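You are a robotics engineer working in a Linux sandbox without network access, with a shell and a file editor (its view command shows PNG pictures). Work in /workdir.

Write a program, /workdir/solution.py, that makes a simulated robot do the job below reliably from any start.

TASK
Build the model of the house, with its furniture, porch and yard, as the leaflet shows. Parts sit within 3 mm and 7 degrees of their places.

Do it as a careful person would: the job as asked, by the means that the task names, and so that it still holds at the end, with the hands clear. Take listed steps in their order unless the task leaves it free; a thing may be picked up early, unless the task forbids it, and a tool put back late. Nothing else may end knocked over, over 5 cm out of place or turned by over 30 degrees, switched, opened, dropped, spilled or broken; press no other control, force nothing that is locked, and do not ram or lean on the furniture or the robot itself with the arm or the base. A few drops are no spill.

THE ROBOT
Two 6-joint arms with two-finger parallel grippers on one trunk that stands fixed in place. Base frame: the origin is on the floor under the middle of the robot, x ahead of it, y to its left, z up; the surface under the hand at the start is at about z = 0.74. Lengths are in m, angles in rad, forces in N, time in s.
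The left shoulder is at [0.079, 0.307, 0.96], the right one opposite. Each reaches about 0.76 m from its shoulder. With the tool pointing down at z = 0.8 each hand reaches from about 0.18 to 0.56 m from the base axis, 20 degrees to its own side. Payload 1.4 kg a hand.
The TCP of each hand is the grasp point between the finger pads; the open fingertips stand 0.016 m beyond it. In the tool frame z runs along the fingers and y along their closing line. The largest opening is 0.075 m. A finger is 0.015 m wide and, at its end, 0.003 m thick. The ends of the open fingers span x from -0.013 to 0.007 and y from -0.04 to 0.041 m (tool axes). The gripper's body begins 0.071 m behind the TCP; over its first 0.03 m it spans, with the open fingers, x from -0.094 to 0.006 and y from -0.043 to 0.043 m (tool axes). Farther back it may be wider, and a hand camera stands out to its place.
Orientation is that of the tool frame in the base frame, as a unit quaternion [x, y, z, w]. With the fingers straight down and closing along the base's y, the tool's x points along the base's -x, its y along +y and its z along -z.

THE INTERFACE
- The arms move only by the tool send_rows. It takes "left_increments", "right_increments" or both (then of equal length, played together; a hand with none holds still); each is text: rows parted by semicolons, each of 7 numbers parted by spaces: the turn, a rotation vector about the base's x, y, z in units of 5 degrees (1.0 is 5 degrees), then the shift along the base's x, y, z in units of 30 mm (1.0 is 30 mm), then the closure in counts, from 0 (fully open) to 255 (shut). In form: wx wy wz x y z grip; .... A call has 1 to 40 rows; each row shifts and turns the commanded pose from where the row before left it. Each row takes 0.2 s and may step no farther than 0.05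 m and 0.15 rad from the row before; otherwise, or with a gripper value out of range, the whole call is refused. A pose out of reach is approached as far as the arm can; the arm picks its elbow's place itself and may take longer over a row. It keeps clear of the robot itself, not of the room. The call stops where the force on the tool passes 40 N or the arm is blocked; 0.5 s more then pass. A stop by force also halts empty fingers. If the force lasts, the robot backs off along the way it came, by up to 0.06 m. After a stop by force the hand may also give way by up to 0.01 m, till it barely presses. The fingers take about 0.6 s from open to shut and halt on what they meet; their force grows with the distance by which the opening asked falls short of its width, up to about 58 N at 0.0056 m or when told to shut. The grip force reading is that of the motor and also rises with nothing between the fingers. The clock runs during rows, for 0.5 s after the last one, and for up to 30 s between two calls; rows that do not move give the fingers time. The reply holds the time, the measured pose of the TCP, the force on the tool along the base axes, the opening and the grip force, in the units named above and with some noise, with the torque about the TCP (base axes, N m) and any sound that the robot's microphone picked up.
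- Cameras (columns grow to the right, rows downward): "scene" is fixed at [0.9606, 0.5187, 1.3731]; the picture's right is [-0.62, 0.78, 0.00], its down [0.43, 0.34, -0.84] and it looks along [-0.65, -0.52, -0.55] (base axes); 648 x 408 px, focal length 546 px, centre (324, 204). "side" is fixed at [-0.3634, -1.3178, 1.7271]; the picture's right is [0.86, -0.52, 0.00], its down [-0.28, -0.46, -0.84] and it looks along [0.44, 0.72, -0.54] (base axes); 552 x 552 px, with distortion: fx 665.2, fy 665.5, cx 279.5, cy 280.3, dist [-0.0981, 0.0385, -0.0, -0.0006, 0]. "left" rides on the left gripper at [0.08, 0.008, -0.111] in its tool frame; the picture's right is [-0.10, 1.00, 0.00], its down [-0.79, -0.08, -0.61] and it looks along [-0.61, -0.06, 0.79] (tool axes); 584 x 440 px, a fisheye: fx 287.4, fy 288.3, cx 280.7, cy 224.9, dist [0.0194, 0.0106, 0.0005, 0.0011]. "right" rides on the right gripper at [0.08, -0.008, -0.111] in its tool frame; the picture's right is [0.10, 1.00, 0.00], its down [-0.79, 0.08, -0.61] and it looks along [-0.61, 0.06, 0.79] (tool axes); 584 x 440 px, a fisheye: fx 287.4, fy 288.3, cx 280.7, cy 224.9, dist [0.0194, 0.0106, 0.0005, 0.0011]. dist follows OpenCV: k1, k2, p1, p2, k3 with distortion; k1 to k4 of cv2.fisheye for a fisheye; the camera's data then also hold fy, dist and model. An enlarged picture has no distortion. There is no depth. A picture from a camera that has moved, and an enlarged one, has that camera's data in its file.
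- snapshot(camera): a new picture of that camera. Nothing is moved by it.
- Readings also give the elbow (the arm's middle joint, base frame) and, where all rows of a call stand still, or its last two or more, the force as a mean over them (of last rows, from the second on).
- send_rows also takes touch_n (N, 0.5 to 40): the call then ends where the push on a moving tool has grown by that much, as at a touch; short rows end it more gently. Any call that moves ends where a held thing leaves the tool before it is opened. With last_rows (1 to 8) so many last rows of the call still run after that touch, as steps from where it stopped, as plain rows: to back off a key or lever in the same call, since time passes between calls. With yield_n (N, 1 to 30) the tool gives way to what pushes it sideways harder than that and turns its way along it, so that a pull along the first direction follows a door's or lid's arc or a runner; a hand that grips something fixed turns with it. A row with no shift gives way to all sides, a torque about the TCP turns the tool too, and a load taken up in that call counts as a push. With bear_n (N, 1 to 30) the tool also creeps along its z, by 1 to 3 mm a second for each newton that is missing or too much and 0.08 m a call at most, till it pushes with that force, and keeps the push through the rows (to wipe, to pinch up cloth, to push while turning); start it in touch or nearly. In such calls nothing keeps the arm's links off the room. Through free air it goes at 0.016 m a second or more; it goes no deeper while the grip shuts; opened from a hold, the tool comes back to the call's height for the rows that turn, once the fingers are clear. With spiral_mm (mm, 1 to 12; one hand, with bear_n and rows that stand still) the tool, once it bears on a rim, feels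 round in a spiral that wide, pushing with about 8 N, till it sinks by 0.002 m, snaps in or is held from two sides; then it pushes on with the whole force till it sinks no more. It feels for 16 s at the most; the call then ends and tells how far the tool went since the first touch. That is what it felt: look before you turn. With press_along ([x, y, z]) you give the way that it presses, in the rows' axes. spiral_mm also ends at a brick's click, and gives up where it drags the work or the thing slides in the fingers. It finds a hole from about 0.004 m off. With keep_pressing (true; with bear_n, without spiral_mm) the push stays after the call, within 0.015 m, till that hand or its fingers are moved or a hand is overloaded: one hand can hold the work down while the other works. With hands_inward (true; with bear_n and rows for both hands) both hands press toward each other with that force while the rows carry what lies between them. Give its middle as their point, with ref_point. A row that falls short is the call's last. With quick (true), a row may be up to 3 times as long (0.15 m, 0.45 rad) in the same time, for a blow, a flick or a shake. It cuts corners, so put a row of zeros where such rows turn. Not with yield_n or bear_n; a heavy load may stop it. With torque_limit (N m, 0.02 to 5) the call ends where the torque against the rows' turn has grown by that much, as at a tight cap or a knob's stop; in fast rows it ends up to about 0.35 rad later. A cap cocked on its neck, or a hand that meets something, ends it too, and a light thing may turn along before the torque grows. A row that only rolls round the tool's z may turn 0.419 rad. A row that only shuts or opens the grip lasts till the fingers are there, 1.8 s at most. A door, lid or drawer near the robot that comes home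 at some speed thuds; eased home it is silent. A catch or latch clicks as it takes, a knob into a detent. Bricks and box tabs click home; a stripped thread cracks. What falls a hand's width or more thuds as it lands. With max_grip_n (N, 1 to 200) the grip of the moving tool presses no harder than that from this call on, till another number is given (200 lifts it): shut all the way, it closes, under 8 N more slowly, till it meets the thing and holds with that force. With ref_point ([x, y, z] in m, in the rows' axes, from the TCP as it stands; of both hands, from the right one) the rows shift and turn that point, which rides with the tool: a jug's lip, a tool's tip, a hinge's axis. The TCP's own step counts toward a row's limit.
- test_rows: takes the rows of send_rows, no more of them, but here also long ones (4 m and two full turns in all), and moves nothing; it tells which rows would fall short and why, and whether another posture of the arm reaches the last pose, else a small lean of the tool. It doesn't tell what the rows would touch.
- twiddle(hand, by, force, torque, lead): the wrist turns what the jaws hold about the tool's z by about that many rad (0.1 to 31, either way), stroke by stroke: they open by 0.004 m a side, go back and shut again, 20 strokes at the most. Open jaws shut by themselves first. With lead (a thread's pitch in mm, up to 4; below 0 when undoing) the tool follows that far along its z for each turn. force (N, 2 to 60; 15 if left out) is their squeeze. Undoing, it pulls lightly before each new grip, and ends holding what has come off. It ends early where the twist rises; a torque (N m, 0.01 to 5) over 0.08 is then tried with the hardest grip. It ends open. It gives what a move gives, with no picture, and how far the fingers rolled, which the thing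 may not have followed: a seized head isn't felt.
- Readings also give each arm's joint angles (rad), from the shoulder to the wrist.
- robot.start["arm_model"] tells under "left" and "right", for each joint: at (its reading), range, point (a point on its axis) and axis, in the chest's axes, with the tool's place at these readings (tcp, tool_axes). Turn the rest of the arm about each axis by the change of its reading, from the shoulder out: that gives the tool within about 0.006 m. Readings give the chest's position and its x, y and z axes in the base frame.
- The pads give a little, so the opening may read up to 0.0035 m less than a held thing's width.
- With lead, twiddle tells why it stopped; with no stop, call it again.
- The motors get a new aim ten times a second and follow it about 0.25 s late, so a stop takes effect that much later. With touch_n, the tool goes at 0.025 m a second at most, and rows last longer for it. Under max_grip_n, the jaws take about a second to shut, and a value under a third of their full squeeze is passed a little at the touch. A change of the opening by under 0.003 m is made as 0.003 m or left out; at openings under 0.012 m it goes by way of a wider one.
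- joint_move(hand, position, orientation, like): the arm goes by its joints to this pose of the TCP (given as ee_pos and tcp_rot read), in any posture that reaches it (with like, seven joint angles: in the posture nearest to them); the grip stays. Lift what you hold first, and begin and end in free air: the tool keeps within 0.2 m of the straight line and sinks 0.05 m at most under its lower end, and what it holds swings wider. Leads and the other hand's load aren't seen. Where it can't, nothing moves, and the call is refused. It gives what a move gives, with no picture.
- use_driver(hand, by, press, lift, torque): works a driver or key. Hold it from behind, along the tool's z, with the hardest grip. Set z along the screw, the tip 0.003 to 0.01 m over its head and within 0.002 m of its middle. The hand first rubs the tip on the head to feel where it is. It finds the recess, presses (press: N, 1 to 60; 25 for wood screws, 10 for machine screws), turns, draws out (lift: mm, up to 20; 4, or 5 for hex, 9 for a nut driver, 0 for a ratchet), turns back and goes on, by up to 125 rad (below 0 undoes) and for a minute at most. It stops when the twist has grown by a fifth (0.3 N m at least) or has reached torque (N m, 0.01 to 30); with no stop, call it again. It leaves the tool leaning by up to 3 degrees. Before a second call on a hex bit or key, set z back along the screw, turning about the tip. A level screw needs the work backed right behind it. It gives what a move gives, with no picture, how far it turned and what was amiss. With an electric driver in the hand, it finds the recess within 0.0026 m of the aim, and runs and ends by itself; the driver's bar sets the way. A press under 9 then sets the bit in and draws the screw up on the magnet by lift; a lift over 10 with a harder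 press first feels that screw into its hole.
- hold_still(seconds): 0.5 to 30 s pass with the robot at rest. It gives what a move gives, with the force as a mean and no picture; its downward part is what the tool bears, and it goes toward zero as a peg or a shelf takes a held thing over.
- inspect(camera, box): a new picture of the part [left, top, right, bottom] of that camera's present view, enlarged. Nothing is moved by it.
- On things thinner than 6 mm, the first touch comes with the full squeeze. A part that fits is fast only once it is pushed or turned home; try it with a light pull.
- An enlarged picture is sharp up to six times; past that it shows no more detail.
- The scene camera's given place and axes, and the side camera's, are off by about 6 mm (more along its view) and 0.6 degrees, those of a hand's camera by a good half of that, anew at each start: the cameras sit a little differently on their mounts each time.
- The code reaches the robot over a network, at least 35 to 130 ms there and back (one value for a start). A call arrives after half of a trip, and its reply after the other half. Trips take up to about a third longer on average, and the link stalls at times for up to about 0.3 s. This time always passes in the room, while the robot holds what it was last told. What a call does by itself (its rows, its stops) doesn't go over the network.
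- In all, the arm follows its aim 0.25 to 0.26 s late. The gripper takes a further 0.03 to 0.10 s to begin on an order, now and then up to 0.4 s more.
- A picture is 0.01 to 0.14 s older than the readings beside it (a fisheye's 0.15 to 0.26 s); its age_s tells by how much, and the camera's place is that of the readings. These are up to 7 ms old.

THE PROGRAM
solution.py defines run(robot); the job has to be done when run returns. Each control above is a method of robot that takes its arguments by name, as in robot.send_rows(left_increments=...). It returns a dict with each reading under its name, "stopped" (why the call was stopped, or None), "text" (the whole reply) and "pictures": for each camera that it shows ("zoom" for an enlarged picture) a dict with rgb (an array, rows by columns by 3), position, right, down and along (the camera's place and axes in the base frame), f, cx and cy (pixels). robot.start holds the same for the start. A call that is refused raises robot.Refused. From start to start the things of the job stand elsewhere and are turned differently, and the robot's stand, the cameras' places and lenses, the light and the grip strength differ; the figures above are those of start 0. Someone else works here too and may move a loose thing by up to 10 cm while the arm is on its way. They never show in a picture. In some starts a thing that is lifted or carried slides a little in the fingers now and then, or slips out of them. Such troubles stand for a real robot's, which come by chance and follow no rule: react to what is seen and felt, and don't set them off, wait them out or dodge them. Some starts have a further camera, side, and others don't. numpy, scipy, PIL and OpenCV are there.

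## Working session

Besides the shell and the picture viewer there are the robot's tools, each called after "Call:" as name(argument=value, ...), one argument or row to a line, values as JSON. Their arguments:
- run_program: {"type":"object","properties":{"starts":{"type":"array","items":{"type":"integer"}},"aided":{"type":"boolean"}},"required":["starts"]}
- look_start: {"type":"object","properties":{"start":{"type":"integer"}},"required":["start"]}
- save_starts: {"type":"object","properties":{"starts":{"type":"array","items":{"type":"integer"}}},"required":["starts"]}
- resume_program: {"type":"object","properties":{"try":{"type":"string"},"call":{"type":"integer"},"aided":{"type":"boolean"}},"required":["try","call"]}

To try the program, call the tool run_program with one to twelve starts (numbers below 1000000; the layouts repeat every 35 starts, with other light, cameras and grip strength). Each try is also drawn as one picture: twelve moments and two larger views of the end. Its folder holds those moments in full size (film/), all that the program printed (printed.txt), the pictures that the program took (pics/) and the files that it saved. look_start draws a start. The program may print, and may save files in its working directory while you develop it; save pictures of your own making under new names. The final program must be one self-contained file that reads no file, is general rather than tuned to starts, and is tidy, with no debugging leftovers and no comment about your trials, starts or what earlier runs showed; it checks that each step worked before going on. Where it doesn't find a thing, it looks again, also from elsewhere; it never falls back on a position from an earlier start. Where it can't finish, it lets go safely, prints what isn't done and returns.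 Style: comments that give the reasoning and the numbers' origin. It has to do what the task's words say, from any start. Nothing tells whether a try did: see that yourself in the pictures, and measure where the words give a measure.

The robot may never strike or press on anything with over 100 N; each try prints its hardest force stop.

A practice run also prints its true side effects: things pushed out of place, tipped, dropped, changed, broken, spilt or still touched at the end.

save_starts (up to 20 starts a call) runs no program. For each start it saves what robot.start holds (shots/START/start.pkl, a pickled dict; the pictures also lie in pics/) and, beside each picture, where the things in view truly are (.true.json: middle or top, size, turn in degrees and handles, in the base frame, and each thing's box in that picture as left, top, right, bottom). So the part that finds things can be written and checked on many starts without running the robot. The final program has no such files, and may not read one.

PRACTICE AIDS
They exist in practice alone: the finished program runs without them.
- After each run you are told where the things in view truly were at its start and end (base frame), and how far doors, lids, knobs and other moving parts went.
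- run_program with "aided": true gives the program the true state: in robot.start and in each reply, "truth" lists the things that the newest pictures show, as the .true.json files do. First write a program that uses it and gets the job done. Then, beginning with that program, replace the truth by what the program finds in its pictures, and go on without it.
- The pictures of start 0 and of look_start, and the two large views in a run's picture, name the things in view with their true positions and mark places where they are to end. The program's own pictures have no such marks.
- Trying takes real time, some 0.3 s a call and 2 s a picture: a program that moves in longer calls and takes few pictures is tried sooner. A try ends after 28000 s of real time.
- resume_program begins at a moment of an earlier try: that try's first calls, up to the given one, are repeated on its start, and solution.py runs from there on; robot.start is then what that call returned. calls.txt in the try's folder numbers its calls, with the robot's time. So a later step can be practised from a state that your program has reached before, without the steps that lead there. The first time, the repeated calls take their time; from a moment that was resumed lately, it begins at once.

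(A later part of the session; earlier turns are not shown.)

```bash
cd /workdir/dev; wc -l *.py; cat mk; cat a_geom.py
```

```text
   299 a_geom.py
   175 b_parts.py
   320 c_arm.py
   206 d_fit.py
   201 e_find.py
     4 ed.py
   241 f_plan.py
   311 g_eyes.py
   183 h_build.py
     3 n.py
    54 ntools.py
     9 u1.py
    38 u2.py
    17 u3.py
    57 u4.py
    15 u5.py
    23 u6.py
     4 u7.py
     4 v1.py
    18 v2.py
    22 v3.py
    11 v4.py
     9 v5.py
    13 v6.py
    24 v7.py
    15 v8.py
    19 v9.py
    19 w1.py
     5 w2.py
    15 w3.py
     9 x1.py
    10 x2.py
    20 z_exp.py
   141 z_log.py
    14 z_run.py
  2528 total
#!/bin/sh
cd /workdir/dev; cat a_geom.py b_parts.py c_arm.py d_fit.py e_find.py f_plan.py g_eyes.py $(ls h_build.py 2>/dev/null) z_log.py ${1:-z_run.py} > ../solution.py; python3 -m pyflakes ../solution.py 2>/dev/null; python3 -c "exec(compile(open('../solution.py').read(),'s','exec'),{'__name__':'sol'})"
import functools
import itertools

import cv2
import numpy as np
from scipy.optimize import linear_sum_assignment
from scipy.sparse.csgraph import dijkstra
from scipy.spatial import ConvexHull
from scipy.spatial.transform import Rotation

MM = 1e-3
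DEG = np.pi / 180
X, Y, Z = np.eye(3)
RANDOM = np.random.default_rng(0)


class Trouble(Exception):
    """A step didn't work out; the builder takes stock and tries again."""


class NoWay(Trouble):
    """A move couldn't be planned; nothing has moved."""


# ----------------------------------------------------------------------------------------------
# Poses are 4 x 4 matrices, or stacks of them. A change of pose is six numbers: a turn, a shift.
# ----------------------------------------------------------------------------------------------

def turn(vector):
    vector = np.array(vector, float)
    if vector.ndim == 1:
        return cv2.Rodrigues(vector)[0]
    return Rotation.from_rotvec(vector.reshape(-1, 3)).as_matrix().reshape(*vector.shape, 3)


def about(axis, radians):
    """The rotation about x, y or z (0, 1, 2)."""
    i, j = (axis + 1) % 3, (axis + 2) % 3
    R = np.zeros(np.shape(radians) + (3, 3))
    R[..., axis, axis] = 1
    R[..., i, i] = R[..., j, j] = np.cos(radians)
    R[..., j, i] = np.sin(radians)
    R[..., i, j] = -R[..., j, i]
    return R


def pose(R=np.eye(3), p=(0, 0, 0)):
    T = np.zeros(np.broadcast_shapes(np.shape(R)[:-2], np.shape(p)[:-1]) + (4, 4))
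    T[..., :3, :3], T[..., :3, 3], T[..., 3, 3] = R, p, 1
    return T


def at(x=0, y=0, z=0, yaw=0):
    """An upright pose from millimetres and degrees."""
    return pose(about(2, np.multiply(yaw, DEG)), np.stack(np.broadcast_arrays(x, y, z), -1) * MM)


def inv(T):
    R = T[..., :3, :3].swapaxes(-1, -2)
    return pose(R, -(R @ T[..., :3, 3:])[..., 0])


def apply(T, points):
    points = np.asarray(points)
    if points.ndim == 1:
        return T[..., :3, :3] @ points + T[..., :3, 3]
    return points @ T[..., :3, :3].swapaxes(-1, -2) + T[..., None, :3, 3]


def shifted(T, shift):
    return pose(T[..., :3, :3], T[..., :3, 3] + shift)


def nudged(T, change):
    """T turned about its own origin and shifted, both in the outer axes."""
    return pose(turn(change[..., :3]) @ T[..., :3, :3], T[..., :3, 3] + change[..., 3:])


def difference(T, origin):
    """The change that nudges origin to T."""
    R = T[..., :3, :3] @ origin[..., :3, :3].swapaxes(-1, -2)
    turns = Rotation.from_matrix(R.reshape(-1, 3, 3)).as_rotvec().reshape(R.shape[:-1])
    return np.concatenate([turns, T[..., :3, 3] - origin[..., :3, 3]], -1)


def length(v):
    return np.sqrt(np.einsum('...i,...i', v, v))


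def unit(v):
    return v / np.maximum(length(v), 1e-12)[..., None]


def angle(a, b):
    return np.arccos(np.clip((a * b).sum(-1), -1, 1))


def six(turn_deg, shift_mm):
    """Sizes for a change of pose, each given once for all axes or three times."""
    return np.r_[np.broadcast_to(turn_deg, 3) * DEG, np.broadcast_to(shift_mm, 3) * MM]


def spread(turn_deg, shift_mm, lever=np.zeros(3)):
    """The covariance of a pose from its standard deviations about a pivot; lever leads from there to its origin."""
    A = np.eye(6)
    A[3:, :3] = np.cross(np.eye(3), lever).T
    return A @ np.diag(six(turn_deg, shift_mm) ** 2) @ A.T


def scattered(T, covariance, count):
    """T itself, and poses drawn at random about it."""
    return nudged(T, RANDOM.multivariate_normal(np.zeros(6), covariance, count) * (np.arange(count) > 0)[:, None])


# ----------------------------------------------------------------------------------------------
# Shapes: unions of convex solids plus painted lines. They are written in mm and kept in metres.
# ----------------------------------------------------------------------------------------------

class Solid:
    """The convex hull of some points, in one colour."""

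    def __init__(self, points, colour=None):
        points = np.array(points, float) * MM
        hull = ConvexHull(points)
        same = np.abs(hull.equations[:, None] - hull.equations).max(2) < 1e-6
        first, face_of = np.unique(same.argmax(1), return_inverse=True)
        self.colour = colour
        self.planes = hull.equations[first]
        self.corners = points[hull.vertices]
        self.triangles = points[hull.simplices]
        self.edges = [(*points[list({*hull.simplices[i]} & {*hull.simplices[j]})], *self.planes[face_of[[i, j]], :3])
                      for i, neighbours in enumerate(hull.neighbors) for j in neighbours
                      if j > i and face_of[i] != face_of[j]]


def rectangle(x, y, z, centre=(0, 0)):
    return [(centre[0] + a * x / 2, centre[1] + b * y / 2, z) for a, b in ((-1, -1), (1, -1), (1, 1), (-1, 1))]


def circle(diameter, z, centre=(0, 0), n=16):
    angles = np.arange(n) * 2 * np.pi / n
    return [(centre[0] + diameter / 2 * np.cos(a), centre[1] + diameter / 2 * np.sin(a), z) for a in angles]


def box(x, y, z, colour=None):
    """A box from its two ends along each axis; a single number is a width about zero."""
    spans = [(-s / 2, s / 2) if np.isscalar(s) else s for s in (x, y, z)]
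    return Solid(list(itertools.product(*spans)), colour)


def lathe(rings, colour=None, centre=(0, 0), n=16):
    """A round solid from its (diameter, height) pairs."""
    return Solid([p for diameter, z in rings for p in circle(diameter, z, centre, n)], colour)


def outline(points, normal=Z, closed=True):
    """Painted lines or the rim of a hole, on a face with this normal."""
    points = np.array(points, float) * MM
    ends = zip(points, np.roll(points, -1, 0)) if closed else itertools.pairwise(points)
    return [(a, b, normal, normal) for a, b in ends]


class Shape:
    """patches are (low corner, high corner, colour): boxes within which the surface is painted over."""

    def __init__(self, solids, lines=(), patches=()):
        self.solids, self.patches = solids, patches
        self.corners = np.vstack([s.corners for s in solids])
        self.low, self.high = self.corners.min(0), self.corners.max(0)
        self.middle = (self.low + self.high) / 2
        self.radius = length(self.corners - self.middle).max()
        self.planes = np.vstack([s.planes for s in solids])
        self.first = np.cumsum([0] + [len(s.planes) for s in solids[:-1]])
        edges = [e for s in solids for e in s.edges]
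        self.edges = np.array(edges + list(lines))
        self.painted = np.arange(len(self.edges)) >= len(edges)

    def distance(self, points):
        """Signed distance of points; beyond corners it is on the small, safe side."""
        heights = self.planes[:, :3] @ points.T + self.planes[:, 3:]
        return np.min([part.max(0) for part in np.split(heights, self.first[1:])], 0)

    def cast(self, origin, rays):
        """Where origin + t * ray first meets the shape: t, or inf for a miss."""
        slope = rays @ self.planes[:, :3].T
        slope[np.abs(slope) < 1e-12] = 1e-12
        t = -(self.planes[:, :3] @ origin + self.planes[:, 3]) / slope
        enter = np.maximum.reduceat(np.where(slope < 0, t, -np.inf), self.first, axis=1)
        leave = np.minimum.reduceat(np.where(slope > 0, t, np.inf), self.first, axis=1)
        return np.where((enter > leave) | (enter < 0), np.inf, enter).min(1)

    def colours(self, points):
        """The name of the colour at each of these points of the surface."""
        heights = np.maximum.reduceat(points @ self.planes[:, :3].T + self.planes[:, 3], self.first, axis=1)
        names = np.array([s.colour for s in self.solids], object)[np.abs(heights).argmin(1)]
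        for low, high, colour in self.patches:
            names[np.all((points / MM > low) & (points / MM < high), 1)] = colour
        return names

    @functools.cache
    def edge_samples(self, spacing):
        """Points along the edges: place, direction, the two faces' normals and 'is painted'."""
        a, b = self.edges[:, 0], self.edges[:, 1]
        count = np.round(length(b - a) / spacing).astype(int).clip(length(b - a) > 0.3 * spacing, None)
        which = np.repeat(np.arange(len(a)), count)
        along = np.concatenate([(np.arange(n) + 0.5) / max(n, 1) for n in count])
        points = a[which] + along[:, None] * (b - a)[which]
        n1, n2, painted = self.edges[which, 2], self.edges[which, 3], self.painted[which]
        # Where two solids join flush there is no edge to be seen: the face runs on beyond it.
        keep = np.ones(len(points), bool)
        for n, m in ((n1, n2), (n2, n1)):
            beyond = points + 0.2 * MM * unit(m - n * (m * n).sum(1, keepdims=True))
            keep &= (self.distance(beyond - 0.05 * MM * n) > 0) | (self.distance(beyond + 0.05 * MM * n) < 0)
        keep |= painted | (self.colours(points + 0.1 * MM * n1) != self.colours(points - 0.1 * MM * (n1 + n2)))
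        return tuple(v[keep] for v in (points, unit(b - a)[which], n1, n2, painted))

    def seen_edges(self, eye, spacing):
        """The edge points that show from eye, were nothing in the way: place and direction."""
        points, along, n1, n2, painted = self.edge_samples(2.0 ** np.round(np.log2(spacing)))
        sight = unit(eye - points)
        c1, c2 = (n1 * sight).sum(1), (n2 * sight).sum(1)
        crease = (np.minimum(c1, c2) > 0) & ((n1 * n2).sum(1) < 0.8)
        ok = np.where(painted, c1 > 0.15, (c1 * c2 < 0) | crease) & (np.abs((along * sight).sum(1)) < 0.97)
        ok[ok] = self.cast(eye, -sight[ok]) > length(eye - points[ok]) - 0.3 * MM
        return points[ok], along[ok]

    @functools.cache
    def skin(self, spacing):
        """The corners, and points all over the surface."""
        points = []
        for a, b, c in np.vstack([s.triangles for s in self.solids]):
            n = int(np.ceil(2 * max(length(e) for e in (b - a, c - a, c - b)) / spacing))
            i, j = np.nonzero(np.add.outer(np.arange(n + 1), np.arange(n + 1)) <= n)
            points.append(a + np.outer(i / n, b - a) + np.outer(j / n, c - a))
        points = np.vstack([self.corners] + points)
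        points = points[self.distance(points) > -0.1 * MM]
        # Of each cell the point is kept that stands out most.
        points = points[np.argsort(-length(points - self.middle))]
        return points[np.unique(np.floor((points - self.middle) / spacing), axis=0, return_index=True)[1]]


class Body:
    """Something with a pose: a part, a fixture, a hand or a camera. It rides on its parent, if any."""

    def __init__(self, shape, local, parent=None):
        self.shape, self.local, self.parent = shape, local, parent

    @property
    def T(self):
        return self.parent.T @ self.local if self.parent else self.local

    @property
    def middle(self):
        return apply(self.T, self.shape.middle)

    @property
    def corners(self):
        return apply(self.T, self.shape.corners)

    def lineage(self):
        return [self] + (self.parent.lineage() if self.parent else [])

    def attach(self, parent, T=None):
        """Ride on another parent from now on, standing at T or where it is."""
        T = self.T if T is None else T
        self.parent, self.local = parent, inv(parent.T) @ T if parent else T

    def cast(self, origin, rays):
        """As Shape.cast for unit rays in the outer frame; those that pass wide are sorted out first."""
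        T, t = self.T, np.full(len(rays), np.inf)
        offset = apply(T, self.shape.middle) - origin
        near = offset @ offset - np.maximum(rays @ offset, 0) ** 2 < self.shape.radius ** 2
        if near.any():
            t[near] = self.shape.cast((origin - T[:3, 3]) @ T[:3, :3], rays[near] @ T[:3, :3])
        return t


def cast(bodies, origin, rays):
    """How far these unit rays get before they meet one of the bodies."""
    return np.min([np.full(len(rays), np.inf)] + [body.cast(origin, rays) for body in bodies], 0)


def gaps(points, radii, bodies, far=0.02):
    """How far balls about these points stay from the bodies, told up to far."""
    flat = np.ascontiguousarray(points.reshape(-1, 3).T)
    radii = np.broadcast_to(radii, points.shape[:-1]).ravel()
    result = np.full(len(radii), far)
    if len(radii):
        low, high = flat - (radii + far), flat + (radii + far)
        lowest, highest = low.min(1), high.max(1)
        for body in bodies:
            T, corners = body.T, body.corners
            first, last = corners.min(0), corners.max(0)
            if np.all((lowest < last) & (highest > first)):
                near = np.flatnonzero(np.all((low < last[:, None]) & (high > first[:, None]), 0))
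                for chunk in np.array_split(near, len(near) // 4000 + 1):
                    distance = body.shape.distance((flat[:, chunk].T - T[:3, 3]) @ T[:3, :3])
                    result[chunk] = np.minimum(result[chunk], distance - radii[chunk])
    return result.reshape(points.shape[:-1])
```

```bash
cd /workdir/dev; cat b_parts.py
```

```text
# ----------------------------------------------------------------------------------------------
# The kit. All sizes were measured in enlarged pictures. A part's origin lies in the plane on
# which it comes to sit; its peg is below that. The front of the house is toward -y.
# ----------------------------------------------------------------------------------------------

PEG = 7.5         # mm; every peg, tab and plinth is about this long
MAT = 9           # mm; the mat's thickness
LAWN = 22         # mm; the base's thickness
TABLE_TOP = 0.74  # from the task's text; the arms are calibrated to the kit, so it needn't be exact


def peg(x, y, colour='tan', top=0, depth=PEG):
    """Pegs and holes both have 1 mm chamfers, so a peg finds its hole from 2 mm off."""
    return Solid(rectangle(x, y, top) + rectangle(x, y, 1 - depth) + rectangle(x - 2, y - 2, -depth), colour)


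def storey_lines(z, y):
    """A storey's beige floor and the rims of its four wall slots."""
    return [line for s in (-1, 1) for size, centre in (((116.6, 8.5), (0, y + 52 * s)), ((8.5, 63), (72 * s, y)))
            for line in outline(rectangle(*size, z, centre))]


def base_shape():
    lines = storey_lines(0, 28)
    for x, y, centre in ((154.4, 114.4, (0, 28)), (46.6, 20.6, (-28, 40)), (24.6, 46.6, (32, 28)),
                         (12.5, 12.5, (-19, -52)), (12.5, 12.5, (19, -52)), (14.3, 7.3, (88, -70))):
        lines += outline(rectangle(x, y, 0, centre))
    for centre in ((-101, -66), (108, 62)):
        lines += outline(circle(10, 0, centre, 8))
    for s in (-1, 1):
        lines += outline([(32.1 * s, -29, 0), (32.1 * s, -68.2, 0), (11 * s, -68.2, 0), (11 * s, -100, 0)], Z, False)
    return Shape([box(260, 200, (-LAWN, 0), 'green')], lines,
                 [((-131, -101, -23), (131, 101, -1), None), ((-77, -29, -1), (77, 85, 1), 'beige'),
                  ((-32, -100, -1), (32, -29, 1), None)])


def wall_shape(long, colour, panes, door=0):
    """panes are the windows' (middle, width); door is the width of a doorway or French window."""
    frames = [(x - w / 2, x + w / 2, 20, 50) for x, w in panes] + [(-door / 2, door / 2, 2, 48)] * (door > 0)
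    lines = [line for a, b, low, high in frames for s in (-1, 1)
             for line in outline([(a, 3 * s, low), (b, 3 * s, low), (b, 3 * s, high), (a, 3 * s, high)], Y * s)]
    patches = [((a - 3, -4, low - 3), (b + 3, 4, high + 3), None) for a, b, low, high in frames]
    return Shape([box(150 if long else 96, 6, (0, 62), colour), peg(114 if long else 60, 6)], lines, patches)


def roof_shape():
    slabs = [Solid([(x, s * y, z) for x in (-86.5, 86.5) for y, z in ((0, 46), (0, 42.4), (69.5, 1.5), (67.9, -1))], 'slate')
             for s in (-1, 1)]
    return Shape(slabs + [Solid(rectangle(156, 126, 0) + [(-78, 0, 41), (78, 0, 41)], 'blue'),
                          box(24, 24, (30, 71.5), 'chimney'),
                          Solid(rectangle(136, 96, 0) + rectangle(131, 91, -PEG), 'tan')],
                 outline(circle(11.7, 71.5, n=8)))


def tray_shape():
    """The mat with the two wall racks and the strip for the small parts, which are fixed on it."""
    holders = [box((x - a / 2, x + a / 2), (y - b / 2, y + b / 2), (0, 12), 'tan')
               for x, y, a, b in ((-62.5, 250, 165, 140), (110, 252.5, 84, 165), (10, -390, 300, 31))]
    return Shape([box((-175, 185), 900, (-MAT, 0), 'grey')] + holders)


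class Kind:
    """A sort of part.

    turns: how many ways round it fits its seat. depth: how far (mm) it sinks into it.
    holds: (point to pinch, closing axis, width, cost); a hold nearer the middle costs less.
    """
    PINCH = 9 * MM  # the fingers pinch this far beyond the TCP

    def __init__(self, name, shape, turns, holds, depth=PEG, stands=True):
        self.name, self.shape, self.holds, self.depth, self.stands = name, shape, holds, depth * MM, stands
        self.turns = at(yaw=np.arange(turns) * 360 / turns)

    def grasps(self):
        """The tool's poses in the part's frame that keep the hand clear of it; their widths and costs."""
        poses, widths, costs = [], [], []
        for point, axis, width, cost in self.holds:
            for closing in (axis, -axis):
                along = -Z if abs(axis[2]) < 0.5 else Y
                R = np.c_[np.cross(closing, along), closing, along] @ about(1, np.arange(0, 360, 10) * DEG)
                tools = pose(R, np.multiply(point, MM) - self.PINCH * R[:, :, 2])
                body = [Body(self.shape, np.eye(4))]
                wide = gaps(apply(tools, hand_points(width * MM + 12 * MM)), HAND_RADII, body).min(1)
                shut = gaps(apply(tools, hand_points(width * MM + 2 * MM)), 0, body).min(1)
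                tools = tools[(wide > 0) & (shut > 0)]
                poses, widths, costs = poses + list(tools), widths + [width * MM] * len(tools), costs + [cost] * len(tools)
        return np.array(poses), np.array(widths), np.array(costs)

    def rests(self):
        """The ways it can stand or lie on a level top, the upright one first."""
        hull = ConvexHull(self.shape.corners)
        centre = np.average([s.corners.mean(0) for s in self.shape.solids], 0,
                            [ConvexHull(s.corners).volume for s in self.shape.solids])
        normals = [-Z]
        for plane in hull.equations:
            foot = centre - plane[:3] * (plane[:3] @ centre + plane[3] + 0.02 * MM)
            balanced = (hull.equations[:, :3] @ foot + hull.equations[:, 3]).max() < 0
            if balanced and all(angle(self.turns[:, :3, :3] @ plane[:3], n).min() > 12 * DEG for n in normals):
                normals.append(plane[:3])
        rotations = [Rotation.align_vectors([-Z], [n])[0].as_matrix() for n in normals]
        return [pose(R, -(R @ self.shape.middle) * (1, 1, 0) - Z * (self.shape.corners @ R[2]).min()) for R in rotations]


def wall_kind(name, long, colour, panes, door=0):
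    end = 75 if long else 48
    holds = [((x, 0, 46), Y, 6, x / 50) for x in np.arange(0, end - 15, 14 if long else 13)]
    # For a wall that lies flat: across its height, at an end where there is no tab.
    holds += [((end - 9, y, 31), Z, 62, 3) for y in (-2.5, 2.5)]
    return Kind(name, wall_shape(long, colour, panes, door), 2, holds, stands=False)


SOFA = Kind('sofa', Shape([peg(44, 18, 'sofa'), box(49.6, 24, (0, 10.7), 'sofa'), box(49.6, (5, 12), (10.7, 21.5), 'sofa'),
                           box((-24.8, -19.8), (-12, 5), (10.7, 15.6), 'sofa'), box((19.8, 24.8), (-12, 5), (10.7, 15.6), 'sofa')]),
            1, [((0, 0, 9), Y, 24, 0.3), ((0, 1, 9.5), X, 49.6, 0), ((0, 7, 12), X, 49.6, 1), ((0, -5, 6), X, 49.6, 1)])
TABLE = Kind('table', Shape([peg(22, 44), box(24, 46, (0, 2), 'rug'), box(25.6, 49.4, (13, 21.7), 'brown'),
                             box(18, (-18, -14), (2, 13), 'brown'), box(18, (14, 18), (2, 13), 'brown')]),
             2, [((0, 0, 18), X, 25.6, 0), ((0, 0, 18), Y, 49.4, 0.3), ((6, 0, 17), Y, 49.4, 1)])
BED = Kind('bed', Shape([peg(24, 42), box(27.6, (-23.8, 21), (0, 11.6), 'yellow'), box(27.6, (21, 24.5), (0, 21.3), 'brown'),
                         box(18, (10, 19), (11.6, 15), 'white')]),
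           1, [((0, 0, 9), X, 27.6, 0), ((0, 0.3, 9), Y, 48.3, 0.3), ((-7, 0.3, 7), Y, 48.3, 1), ((7, 0.3, 7), Y, 48.3, 1)])
DOOR_WALL = wall_kind('doorway wall', True, 'brick', ((-48, 22), (48, 22)), 20)
LONG_BRICK = wall_kind('long brick wall', True, 'brick', ((-52, 16), (52, 16)), 40)
SHORT_BRICK = wall_kind('short brick wall', False, 'brick', ((-22, 18), (22, 18)))
LONG_BLUE = wall_kind('long blue wall', True, 'blue', ((-48, 18), (0, 18), (48, 18)))
SHORT_BLUE = wall_kind('short blue wall', False, 'blue', ((0, 24),))
COLUMN = Kind('column', Shape([Solid(rectangle(8, 8, 56) + rectangle(10, 10, 55) + rectangle(10, 10, -7) + rectangle(8, 8, -8), 'white')]),
              4, [((0, 0, 36), X, 10, 0), ((0, 0, 46), X, 10, 0.3), ((0, 0, 4), X, 10, 2)], 8, False)
PORCH = Kind('porch roof', Shape([box(58, 30, (0, 13), 'white'), Solid(rectangle(58, 30, 13) + [(0, -15, 25), (0, 15, 25)], 'grey')],
                                 [line for x in (-19, 19) for line in outline(rectangle(13, 13, 0, (x, 0)), -Z)]),
             2, [((0, 0, 11), Y, 30, 0), ((0, 0, 9.5), X, 58, 0.7), ((0, 7, 7), X, 58, 1.5)], 7)
SIGN = Kind('sign', Shape([peg(12, 5, 'tan', 16, 8), box(36, 5.4, (16, 40), 'red')]),
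            2, [((0, 0, 28), Y, 5.4, 0), ((0, 0, 30), X, 36, 1), ((0, 1.5, 28), X, 36, 2), ((0, 0, 0), X, 12, 2)], 8, False)
TREE = Kind('tree', Shape([lathe(((6, -8), (8, -7), (8, 12)), 'trunk', n=12),
                           lathe(((14, 12), (26, 16), (25, 36), (18, 50), (4, 58)), 'leaf')]),
            16, [((0, 0, 28), X, 25.5, 0), ((0, 0, 1), X, 8, 2)], 8, False)
POT = Kind('chimney pot', Shape([lathe(((8, -6.5), (10, -5.5), (10, 0)), 'orange', n=12), lathe(((14.7, 0), (14.9, 20)), 'orange')]),
           16, [((0, 0, 11), X, 14.8, 0)], 6.5, False)
FLOOR = Kind('upper floor', Shape([box(158, 118, (0, 11), 'white'), box(21.8, 31.8, (11, 60.8), 'white'),
                                   Solid(rectangle(136, 96, 0) + rectangle(131, 91, -PEG), 'tan')],
                                  storey_lines(11, 0) + outline(rectangle(136, 96, 11)) + outline(rectangle(26.5, 44.4, 11, (42, 0))),
                                  [((-68, -48, 10), (68, 48, 12), 'beige'), ((28, -23, 10), (56, 23, 12), None)]),
             1, [((0, 0, 42), X, 21.8, 0), ((0, 0, 42), Y, 31.6, 0)])
ROOF = Kind('roof', roof_shape(), 2, [((0, 0, 59), X, 24, 0), ((0, 0, 59), Y, 24, 0)])
BASE = Kind('lawn base', base_shape(), 1, [])
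TRAY = Kind('mat', tray_shape(), 1, [])

# The leaflet's steps: the part, what it is put on, and where on that.
STEPS = ((SOFA, BASE, at(-28, 40)), (TABLE, BASE, at(32, 28)),
         (DOOR_WALL, BASE, at(0, -24)), (LONG_BRICK, BASE, at(0, 80)),
         (SHORT_BRICK, BASE, at(72, 28, 0, 90)), (SHORT_BRICK, BASE, at(-72, 28, 0, -90)),
         (COLUMN, BASE, at(-19, -52)), (COLUMN, BASE, at(19, -52)), (PORCH, BASE, at(0, -52, 49)),
         (SIGN, BASE, at(88, -70)), (TREE, BASE, at(-101, -66)), (TREE, BASE, at(108, 62)),
         (FLOOR, BASE, at(0, 28, 62)), (BED, FLOOR, at(42, 0, 11)),
         (LONG_BLUE, FLOOR, at(0, -52, 11)), (LONG_BLUE, FLOOR, at(0, 52, 11)),
         (SHORT_BLUE, FLOOR, at(72, 0, 11, 90)), (SHORT_BLUE, FLOOR, at(-72, 0, 11, -90)),
         (ROOF, FLOOR, at(0, 0, 73)), (POT, ROOF, at(0, 0, 71.5)))

# A short wall goes down between the long ones before its tab comes to the slot.
GATES = dict.fromkeys((SHORT_BRICK, SHORT_BLUE), (62 * MM, PEG * MM))

# The holders on the mat: the kinds that fit each, and where they stand in it.
SLOTS = ([((DOOR_WALL, LONG_BRICK, LONG_BLUE), at(x, 250, 12, 90)) for x in (-130, -85, -40, 5)]
         + [((SHORT_BRICK, SHORT_BLUE), at(110, y, 12)) for y in (185, 230, 275, 320)]
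         + [((kind,), at(x, -390, 12, 90)) for kind, x in
            ((SIGN, -120), (COLUMN, -70), (TREE, -15), (POT, 35), (TREE, 85), (COLUMN, 140))])

# Before its walls are told apart, the mat is fitted with a plain wall in each rack's slot.
LOADED_TRAY = Shape(TRAY.shape.solids + [Solid(apply(T, kinds[0].shape.solids[0].corners) / MM) for kinds, T in SLOTS[:8]])

# The leaflet leans back beyond the mat's far edge; this wedge holds it with room to spare.
LEAFLET = Shape([Solid([(x, y, z) for y in (-330, 310) for x, z in ((195, -MAT), (300, 280), (450, 280), (450, -MAT))])])
```

```bash
cd /workdir/dev; cat c_arm.py
```

```text
# ----------------------------------------------------------------------------------------------
# The arms. Link lengths are those of robot.start["arm_model"]; the locked third joint is left out.
# ----------------------------------------------------------------------------------------------

SIDES = {'left': 1, 'right': -1}
DOWN = np.diag([-1.0, 1.0, -1.0])       # the tool pointing straight down
WRIST = np.array([-0.044, 0, -0.1663])  # where the last two axes meet, in the tool's frame
# The joints' ranges less 0.08 rad, since the controller cuts rows short 0.04 rad before the ends.
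# The elbow also keeps 0.3 rad from straight (0.24), where the arm gets weak and unsteady.
LOWEST = np.array([-1.4, -1.45, 0.55, -1.45, 0.3, -1.98])
HIGHEST = np.array([1.9, 1.98, 2.85, 1.45, 2.84, 1.98])
LEVERS = np.array([0.45, 0.45, 0.35, 0.25, 0.2, 0.12])  # about how far the hand's parts go per radian
WIDEST = 0.075
PARKED = np.array([-0.6, -0.05, 1.85, 1.3, np.pi / 2, 0])  # an idle arm waits high up, out to its own side

# A finger's sections, measured with the other hand's camera: height above the TCP, front and back
# along the tool's x, and the outer face's distance from half the opening.
FINGER = np.array(((-15.2, 6.4, -4, 3), (-4, 7, -15, 5), (7, 7, -25, 6.8), (16, 7, -33, 9.3), (25, 7, -41, 13.3),
                   (42, 7, -57, 20.4), (52, 7, -86.3, 24.5), (60, 7, -92, 24.5)))


def finger_ring(h, opening=0, count=2):
    """Points round a finger at height h. Its inner face leans by 3 degrees, so it pinches with its end."""
    front, back, outer = (np.interp(h, FINGER[:, 0], column) for column in FINGER.T[1:])
    return np.array([(x, opening / 2 + y, -h) for x in np.linspace(front, back, count) for y in (0.049 * (h + 16), outer)])


def finger_solids(opening, sections=len(FINGER)):
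    return [Solid(np.vstack([finger_ring(h, opening) for h in pair]) * (1, side, 1))
            for side in (-1, 1) for pair in itertools.pairwise(FINGER[:sections, 0])]


RAIL = Shape([box((-100, 7), 124, (-92, -56))])


@functools.cache
def hand_shape(opening):
    """Fingers (opening in mm), rail, wrist, and the camera on its stalk."""
    return Shape(finger_solids(opening) + RAIL.solids + [lathe(((58, -92), (66, -220)), None, (-44, 0), 8),
                                                         box((-15, 80), 24, (-131, -117)), box((68, 94), 40, (-125, -99))])


def hand_balls():
    """The hand as balls (x, y, z, radius, side of the finger), with more margin away from the tips."""
    balls = [(x, y * side, z, 1 + 0.04 * (h + 15), side) for side in (-1, 1)
             for h, count in ((-15.2, 3), (-10, 4), (-4, 5), (2, 5), (9, 5), (17, 5), (27, 5), (39, 6), (52, 7))
             for x, y, z in finger_ring(h, 0, count)]
    balls += [(x, y, -77, 20, 0) for x in (-86, -60, -34, -8) for y in (-50, -25, 0, 25, 50)]
    balls += [(-44, 0, z, 38, 0) for z in (-110, -140, -170, -200)]
    balls += [(x, 0, -123, 15, 0) for x in (5, 25, 45, 62)] + [(80, 0, -111, 25, 0)]
    balls = np.array(balls)
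    return balls[:, :3] * MM, balls[:, 3] * MM, balls[:, 4:] * Y / 2


HAND_POINTS, HAND_RADII, HAND_SLIDES = hand_balls()


def hand_points(opening):
    return HAND_POINTS + HAND_SLIDES * np.asarray(opening)[..., None, None]


# The upper arm, forearm and wrist link in their joints' frames, as shapes and as rows of balls.
LINK_SHAPES = [Shape([box(*spans)]) for spans in ((70, 80, (-40, 300)), ((-40, 285), 76, (-35, 95)), (80, 80, (-110, 35)))]
LINK_POINTS = [np.linspace(a, b, n) * MM for a, b, n in (((0, 0, 130), (0, 0, 264), 3), ((30, 0, 55), (245, 0, 55), 5),
                                                         ((0, 0, -20), (0, 0, -74), 2))]
LINK_RADIUS = 0.055
# The robot's own platform and shoulders, as far as test_rows keeps a hand from them.
TRUNK = [Body(Shape([box((-200, 156), 1040, (700, 866))]), np.eye(4))] + [
    Body(Shape([lathe(((146, 860), (146, 1015)), None, (60, y), 12)]), np.eye(4)) for y in (-300, 300)]


def link_frames(side, q, stretch=np.zeros(3)):
    """The frames of the six joints and of the tool."""
    q, s = np.moveaxis(q, -1, 0), np.moveaxis(stretch, -1, 0)[..., None]
    steps = ((2, -side * q[0], (0.06, 0.3 * side, 0.96)),
             (1, q[1], 0.02 * X + s[0] * Y),
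             (1, q[2] - np.pi / 2, (0.264 + s[1]) * Z),
             (1, q[3] - np.pi / 2, (0.245 + s[2]) * X + 0.06 * Z),
             (0, side * (q[4] - np.pi / 2), -0.074 * Z),
             (2, side * q[5], (0, 0, 0)))
    frames = list(itertools.accumulate((pose(about(axis, radians), shift) for axis, radians, shift in steps), np.matmul))
    return frames + [frames[-1] @ pose(DOWN, -DOWN @ WRIST)]


def joints_for(side, T):
    """Joint angles for a tool pose. Out of reach, the elbow's angle comes out below its range."""
    x, y, z = np.moveaxis(apply(T, WRIST) - (0.06, 0.3 * side, 0.96), -1, 0)
    azimuth = np.arctan2(y, x)
    M = about(2, -azimuth) @ T[..., :3, :3] @ DOWN
    pitch, roll = np.arctan2(M[..., 0, 2], M[..., 2, 2]), np.arctan2(M[..., 1, 0], M[..., 1, 1])
    swing = -np.arcsin(np.clip(M[..., 1, 2], -1, 1))
    r, z = np.hypot(x, y) - 0.02 + 0.074 * np.sin(pitch), z + 0.074 * np.cos(pitch)
    upper, fore = 0.264, np.hypot(0.245, 0.06)
    bend = np.arccos(np.clip((r * r + z * z - upper ** 2 - fore ** 2) / (2 * upper * fore), -1, 1))
    shoulder = np.arctan2(r, z) - np.arctan2(fore * np.sin(bend), upper + fore * np.cos(bend))
    elbow = bend + np.arctan2(0.06, 0.245)
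    return np.stack([-side * azimuth, shoulder, elbow, pitch + np.pi - shoulder - elbow,
                     side * swing + np.pi / 2, side * roll], -1)


def slack(q):
    """How far (rad) the nearest joint is from the end of its range; negative beyond it."""
    return np.minimum(q - LOWEST, HIGHEST - q).min(-1)


def read_tool(reply, name):
    return pose(Rotation.from_quat(reply[name + '_tcp_rot']).as_matrix(), reply[name + '_ee_pos'])


def read_joints(reply, name):
    """The joint angles come rounded to 1 mrad; the TCP's place, good to 0.1 mm, sharpens them."""
    q = np.delete(reply[name + '_joint angles'], 2)
    tools = link_frames(SIDES[name], q + np.vstack([np.zeros(6), 1e-5 * np.eye(6)]))[-1]
    weights = 1 / six(0.035, 0.06)
    J = difference(tools[1:], tools[0]).T / 1e-5 * weights[:, None]
    return q + np.linalg.solve(J.T @ J + np.eye(6) / 0.3e-3 ** 2, J.T @ (difference(read_tool(reply, name), tools[0]) * weights))


def camera_pose(picture):
    u, _, v = np.linalg.svd(np.c_[picture['right'], picture['down'], picture['along']])
    return pose(u @ v, picture['position'])


class Calibration:
    """Where a hand's camera truly is for given joint readings: a Kalman filter fed by the pictures.

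    The unknowns: the stand of the arm, the joints' zeros, their sag under the arm's weight, their
    play, three link lengths, the camera's mount, and a drift that is forgotten as the joints move.
    """
    STAND, ZERO, SAG, PLAY, LINKS, MOUNT, DRIFT = (slice(a, b) for a, b in itertools.pairwise((0, 6, 12, 18, 24, 27, 33, 39)))
    WANDER = 0.08 * DEG
    NOISE = spread(0.03, 0.12)

    def __init__(self, side, mount, q):
        self.side, self.mount, self.q = side, mount, q
        self.state, self.play = np.zeros(39), np.zeros(6)
        self.covariance = np.diag(np.r_[
            six((1.2, 1.2, 2), (25, 25, 8)), np.full(6, 2.0) * DEG, np.r_[0, 0.1, 0.15, 0.8, 0.8, 0] * DEG,
            np.full(6, 0.08) * DEG, np.full(3, 1.5) * MM, six(0.5, 3.5), np.full(6, self.WANDER)] ** 2)

    def follow(self, q):
        """Take note of a new reading."""
        step = q - self.q
        self.play = np.clip(self.play + step / (0.12 * DEG), -1, 1)
        keep = np.ones(39)
        keep[self.DRIFT] = np.exp(-np.abs(step) / 0.05 - length(step) / 0.5 - 0.02)
        self.state *= keep
        self.covariance = self.covariance * np.outer(keep, keep) + np.diag((1 - keep ** 2) * self.WANDER ** 2)
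        self.q = q

    def weights(self, q):
        """The torque (N m) of the links' weight at each joint, with guessed masses: only its course matters."""
        frames = link_frames(self.side, q)
        masses = ((1.0, (0, 0, 0.13)), (1.0, (0.12, 0, 0.05)), (0.45, (0, 0, -0.05)), (0.4, (0, 0, -0.02)), (0.7, (0, 0, -0.08)))
        loads = [(mass, apply(frame, centre)) for (mass, centre), frame in zip(masses, frames[1:6])]
        torques = np.zeros(q.shape)
        for j in range(1, 5):
            axis = frames[j][..., :3, 1] if j < 4 else frames[j][..., :3, 0] * self.side
            arm = sum(mass * (centre - frames[j][..., :3, 3]) for mass, centre in loads[j - 1:])
            torques[..., j] = 9.81 * (arm[..., 0] * axis[..., 1] - arm[..., 1] * axis[..., 0])
        return torques

    def frames(self, q, s):
        """The true frames of the links and, last, of the camera, were the unknowns s."""
        true = q + s[..., self.ZERO] + s[..., self.SAG] * self.weights(q) + s[..., self.PLAY] * self.play + s[..., self.DRIFT]
        shoulder = at(60, 300 * self.side, 960)
        stand = nudged(shoulder, s[..., self.STAND]) @ inv(shoulder)
        frames = link_frames(self.side, true, s[..., self.LINKS])
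        return [stand @ frame for frame in (*frames[1:4], frames[-1] @ (self.mount @ nudged(np.eye(4), s[..., self.MOUNT])))]

    def predict(self):
        """The camera's pose now, its covariance, and its derivatives by the unknowns."""
        poses = self.frames(self.q, self.state + np.vstack([np.zeros(39), 1e-5 * np.eye(39)]))[-1]
        J = difference(poses[1:], poses[0]).T / 1e-5
        return poses[0], J @ self.covariance @ J.T + self.NOISE, J

    def learn(self, seen, covariance):
        """Take over the pose and covariance that a fit made of the prediction."""
        T, expected, J = self.predict()
        gain = self.covariance @ J.T @ np.linalg.inv(expected)
        self.state += gain @ difference(seen, T)
        self.covariance -= gain @ (expected - covariance) @ gain.T
        self.covariance = (self.covariance + self.covariance.T) / 2


class Arm:
    """One arm: where it truly is, what it holds, and how it is moved."""
    # About how far (rad) each joint stays behind its command by friction, seen in slow sweeps.
    DEAD_BAND = np.array([2, 6, 4, 6, 5, 4]) * 1e-3

    def __init__(self, robot, name):
        self.robot, self.name, self.side = robot, name, SIDES[name]
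        self.q = self.aim = self.home = read_joints(robot.start, name)
        mount = inv(read_tool(robot.start, name)) @ camera_pose(robot.start['pictures'][name])
        self.calibration = Calibration(self.side, mount, self.q)
        self.hand = Body(None, inv(mount))
        self.grip, self.load, self.other, self.trend = 0, None, None, np.zeros(6)
        self.take_reading(robot.start)

    def take_reading(self, reply):
        self.q, self.opening = read_joints(reply, self.name), reply[self.name + '_opening']
        self.calibration.follow(self.q)
        self.hand.shape = hand_shape(round(self.opening / MM))
        self.update()

    def update(self):
        """A new body for the camera, so that older pictures keep the pose they were taken from."""
        *links, camera = self.calibration.frames(self.q, self.calibration.state)
        self.hand.parent = self.camera = Body(None, camera)
        self.links = [Body(shape, T) for shape, T in zip(LINK_SHAPES, links)]

    @property
    def parked(self):
        return np.allclose(self.q, PARKED, atol=0.06)

    @property
    def cargo(self):
        """Points all over what it holds, in the tool's frame."""
        return apply(self.load.local, self.load.shape.skin(8 * MM)) if self.load else None

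    def cameras(self, q):
        """The true pose of the camera at these readings."""
        return self.calibration.frames(q, self.calibration.state)[-1]

    def tool(self, q):
        return self.cameras(q) @ self.hand.local

    def joints(self, T, rounds=3):
        """The readings at which the tool truly stands at T."""
        q = joints_for(self.side, T)
        for _ in range(rounds):
            q = joints_for(self.side, link_frames(self.side, q)[-1] @ inv(self.tool(q)) @ T)
        return q

    def bodies(self, q=None, opening=None):
        """The links and the hand, as they are or as they would be."""
        if q is None:
            return self.links + [self.hand]
        *links, camera = self.calibration.frames(q, self.calibration.state)
        return [Body(shape, T) for shape, T in zip([*LINK_SHAPES, hand_shape(round(opening / MM))], [*links, camera @ self.hand.local])]

    def clearance(self, q, opening, obstacles, load=None):
        """How far the arm, and a load given as points in the tool's frame, stay from the obstacles."""
        *links, camera = self.calibration.frames(q, self.calibration.state)
        tool, hand = camera @ self.hand.local, hand_points(opening)
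        checks = [(apply(tool, hand), HAND_RADII, obstacles + TRUNK),
                  (np.concatenate([apply(T, points) for T, points in zip(links, LINK_POINTS)], 1), LINK_RADIUS, obstacles),
                  # The controller keeps the hand off the trunk by its own readings.
                  (apply(link_frames(self.side, q)[-1], hand), HAND_RADII - 3 * MM, TRUNK)]
        if load is not None:
            checks.append((apply(tool, load), 0, obstacles + TRUNK))
        return np.min([gaps(*check).min(1) for check in checks], 0)

    def send(self, aims, rest=1, **options):
        """Lead the command through these joint angles, a row each, and then rest some rows."""
        tools = link_frames(self.side, np.vstack([self.aim, *aims] + [aims[-1]] * rest))[-1]
        rows = [' '.join(f'{v:.5f}' for v in step) + f' {self.grip}' for step in difference(tools[1:], tools[:-1]) / six(5, 30)]
        for step in np.diff([self.aim, *aims], axis=0):
            self.trend = np.clip(self.trend + step / self.DEAD_BAND, -1, 1)
        self.aim = aims[-1]
        for start in range(0, len(rows), 40):
            reply = self.robot.send_rows(**{self.name + '_increments': ';'.join(rows[start:start + 40])}, **options)
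            self.take_reading(reply)
            self.other.take_reading(reply)
            # After a stop, or a row that fell short, the command is back where the arm is.
            if reply['stopped'] or 'out of reach' in reply['text']:
                self.aim, self.trend = self.q, np.zeros(6)
                raise Trouble(f"the {self.name} arm stopped: {reply['stopped'] or 'a pose was out of reach'}")

    def follow(self, path, speed=0.04):
        """Go along a line of joint readings, at speed metres a row, setting off and arriving gently.

        The command keeps its lead over the readings; friction's share of that flips where a joint turns back.
        """
        headings = np.sign(np.diff([self.q, *path], axis=0))
        path = np.vstack([self.aim, path + self.aim - self.q + self.DEAD_BAND * (headings - self.trend)])
        legs = np.diff(path, axis=0)
        # A row may turn the tool by 0.15 rad at most.
        rows = np.r_[0, np.cumsum(np.maximum(np.abs(legs) @ LEVERS / speed, np.abs(legs).sum(1) / 0.14) + 1e-9)]
        count = int(np.ceil(rows[-1])) + 2
        pace = np.minimum(1, np.minimum(np.arange(1, count + 1), np.arange(count, 0, -1)) / 2)
        marks = np.cumsum(pace) / pace.sum() * rows[-1]
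        self.send(np.array([np.interp(marks, rows, column) for column in path.T]).T)

    def glide(self, goal, speed=0.012):
        """Take the tool to goal in a straight line."""
        start = self.hand.T
        self.follow(self.joints(nudged(start, np.linspace(0, 1, 9)[1:, None] * difference(goal, start))), speed)

    def settle(self, goal, onward, tolerance, free=True):
        """Bring the fingertips and the load this near their places, by the readings.

        Each joint backs off and comes in from the side that it will go on toward onward. So friction
        and play are the same each time, and the move that follows runs straight.
        """
        points = np.vstack([Z * Kind.PINCH, *([apply(self.load.local, self.load.shape.corners)] if self.load else [])])
        target = self.joints(goal)
        heading = np.where(self.joints(onward) > target, 1, -1)
        for tries in range(5):
            if length(apply(self.hand.T, points) - apply(goal, points)).max() < tolerance and (tries or not free or all(heading == self.trend)):
                break
            if not free:
                self.glide(goal)
                continue
            aim = self.aim + target - self.q + self.DEAD_BAND * (heading - self.trend)
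            self.send(aim - np.outer((3, 3, 2, 1, 0.4, 0), heading * self.DEAD_BAND))

    def set_opening(self, opening):
        """Takes effect with the next move."""
        self.grip = int(round(255 * (1 - min(opening, WIDEST) / WIDEST)))

    def open(self, opening):
        self.set_opening(opening)
        self.send([self.aim])

    def shut(self, force):
        self.grip = 255
        self.send([self.aim], rest=3, max_grip_n=force)
```

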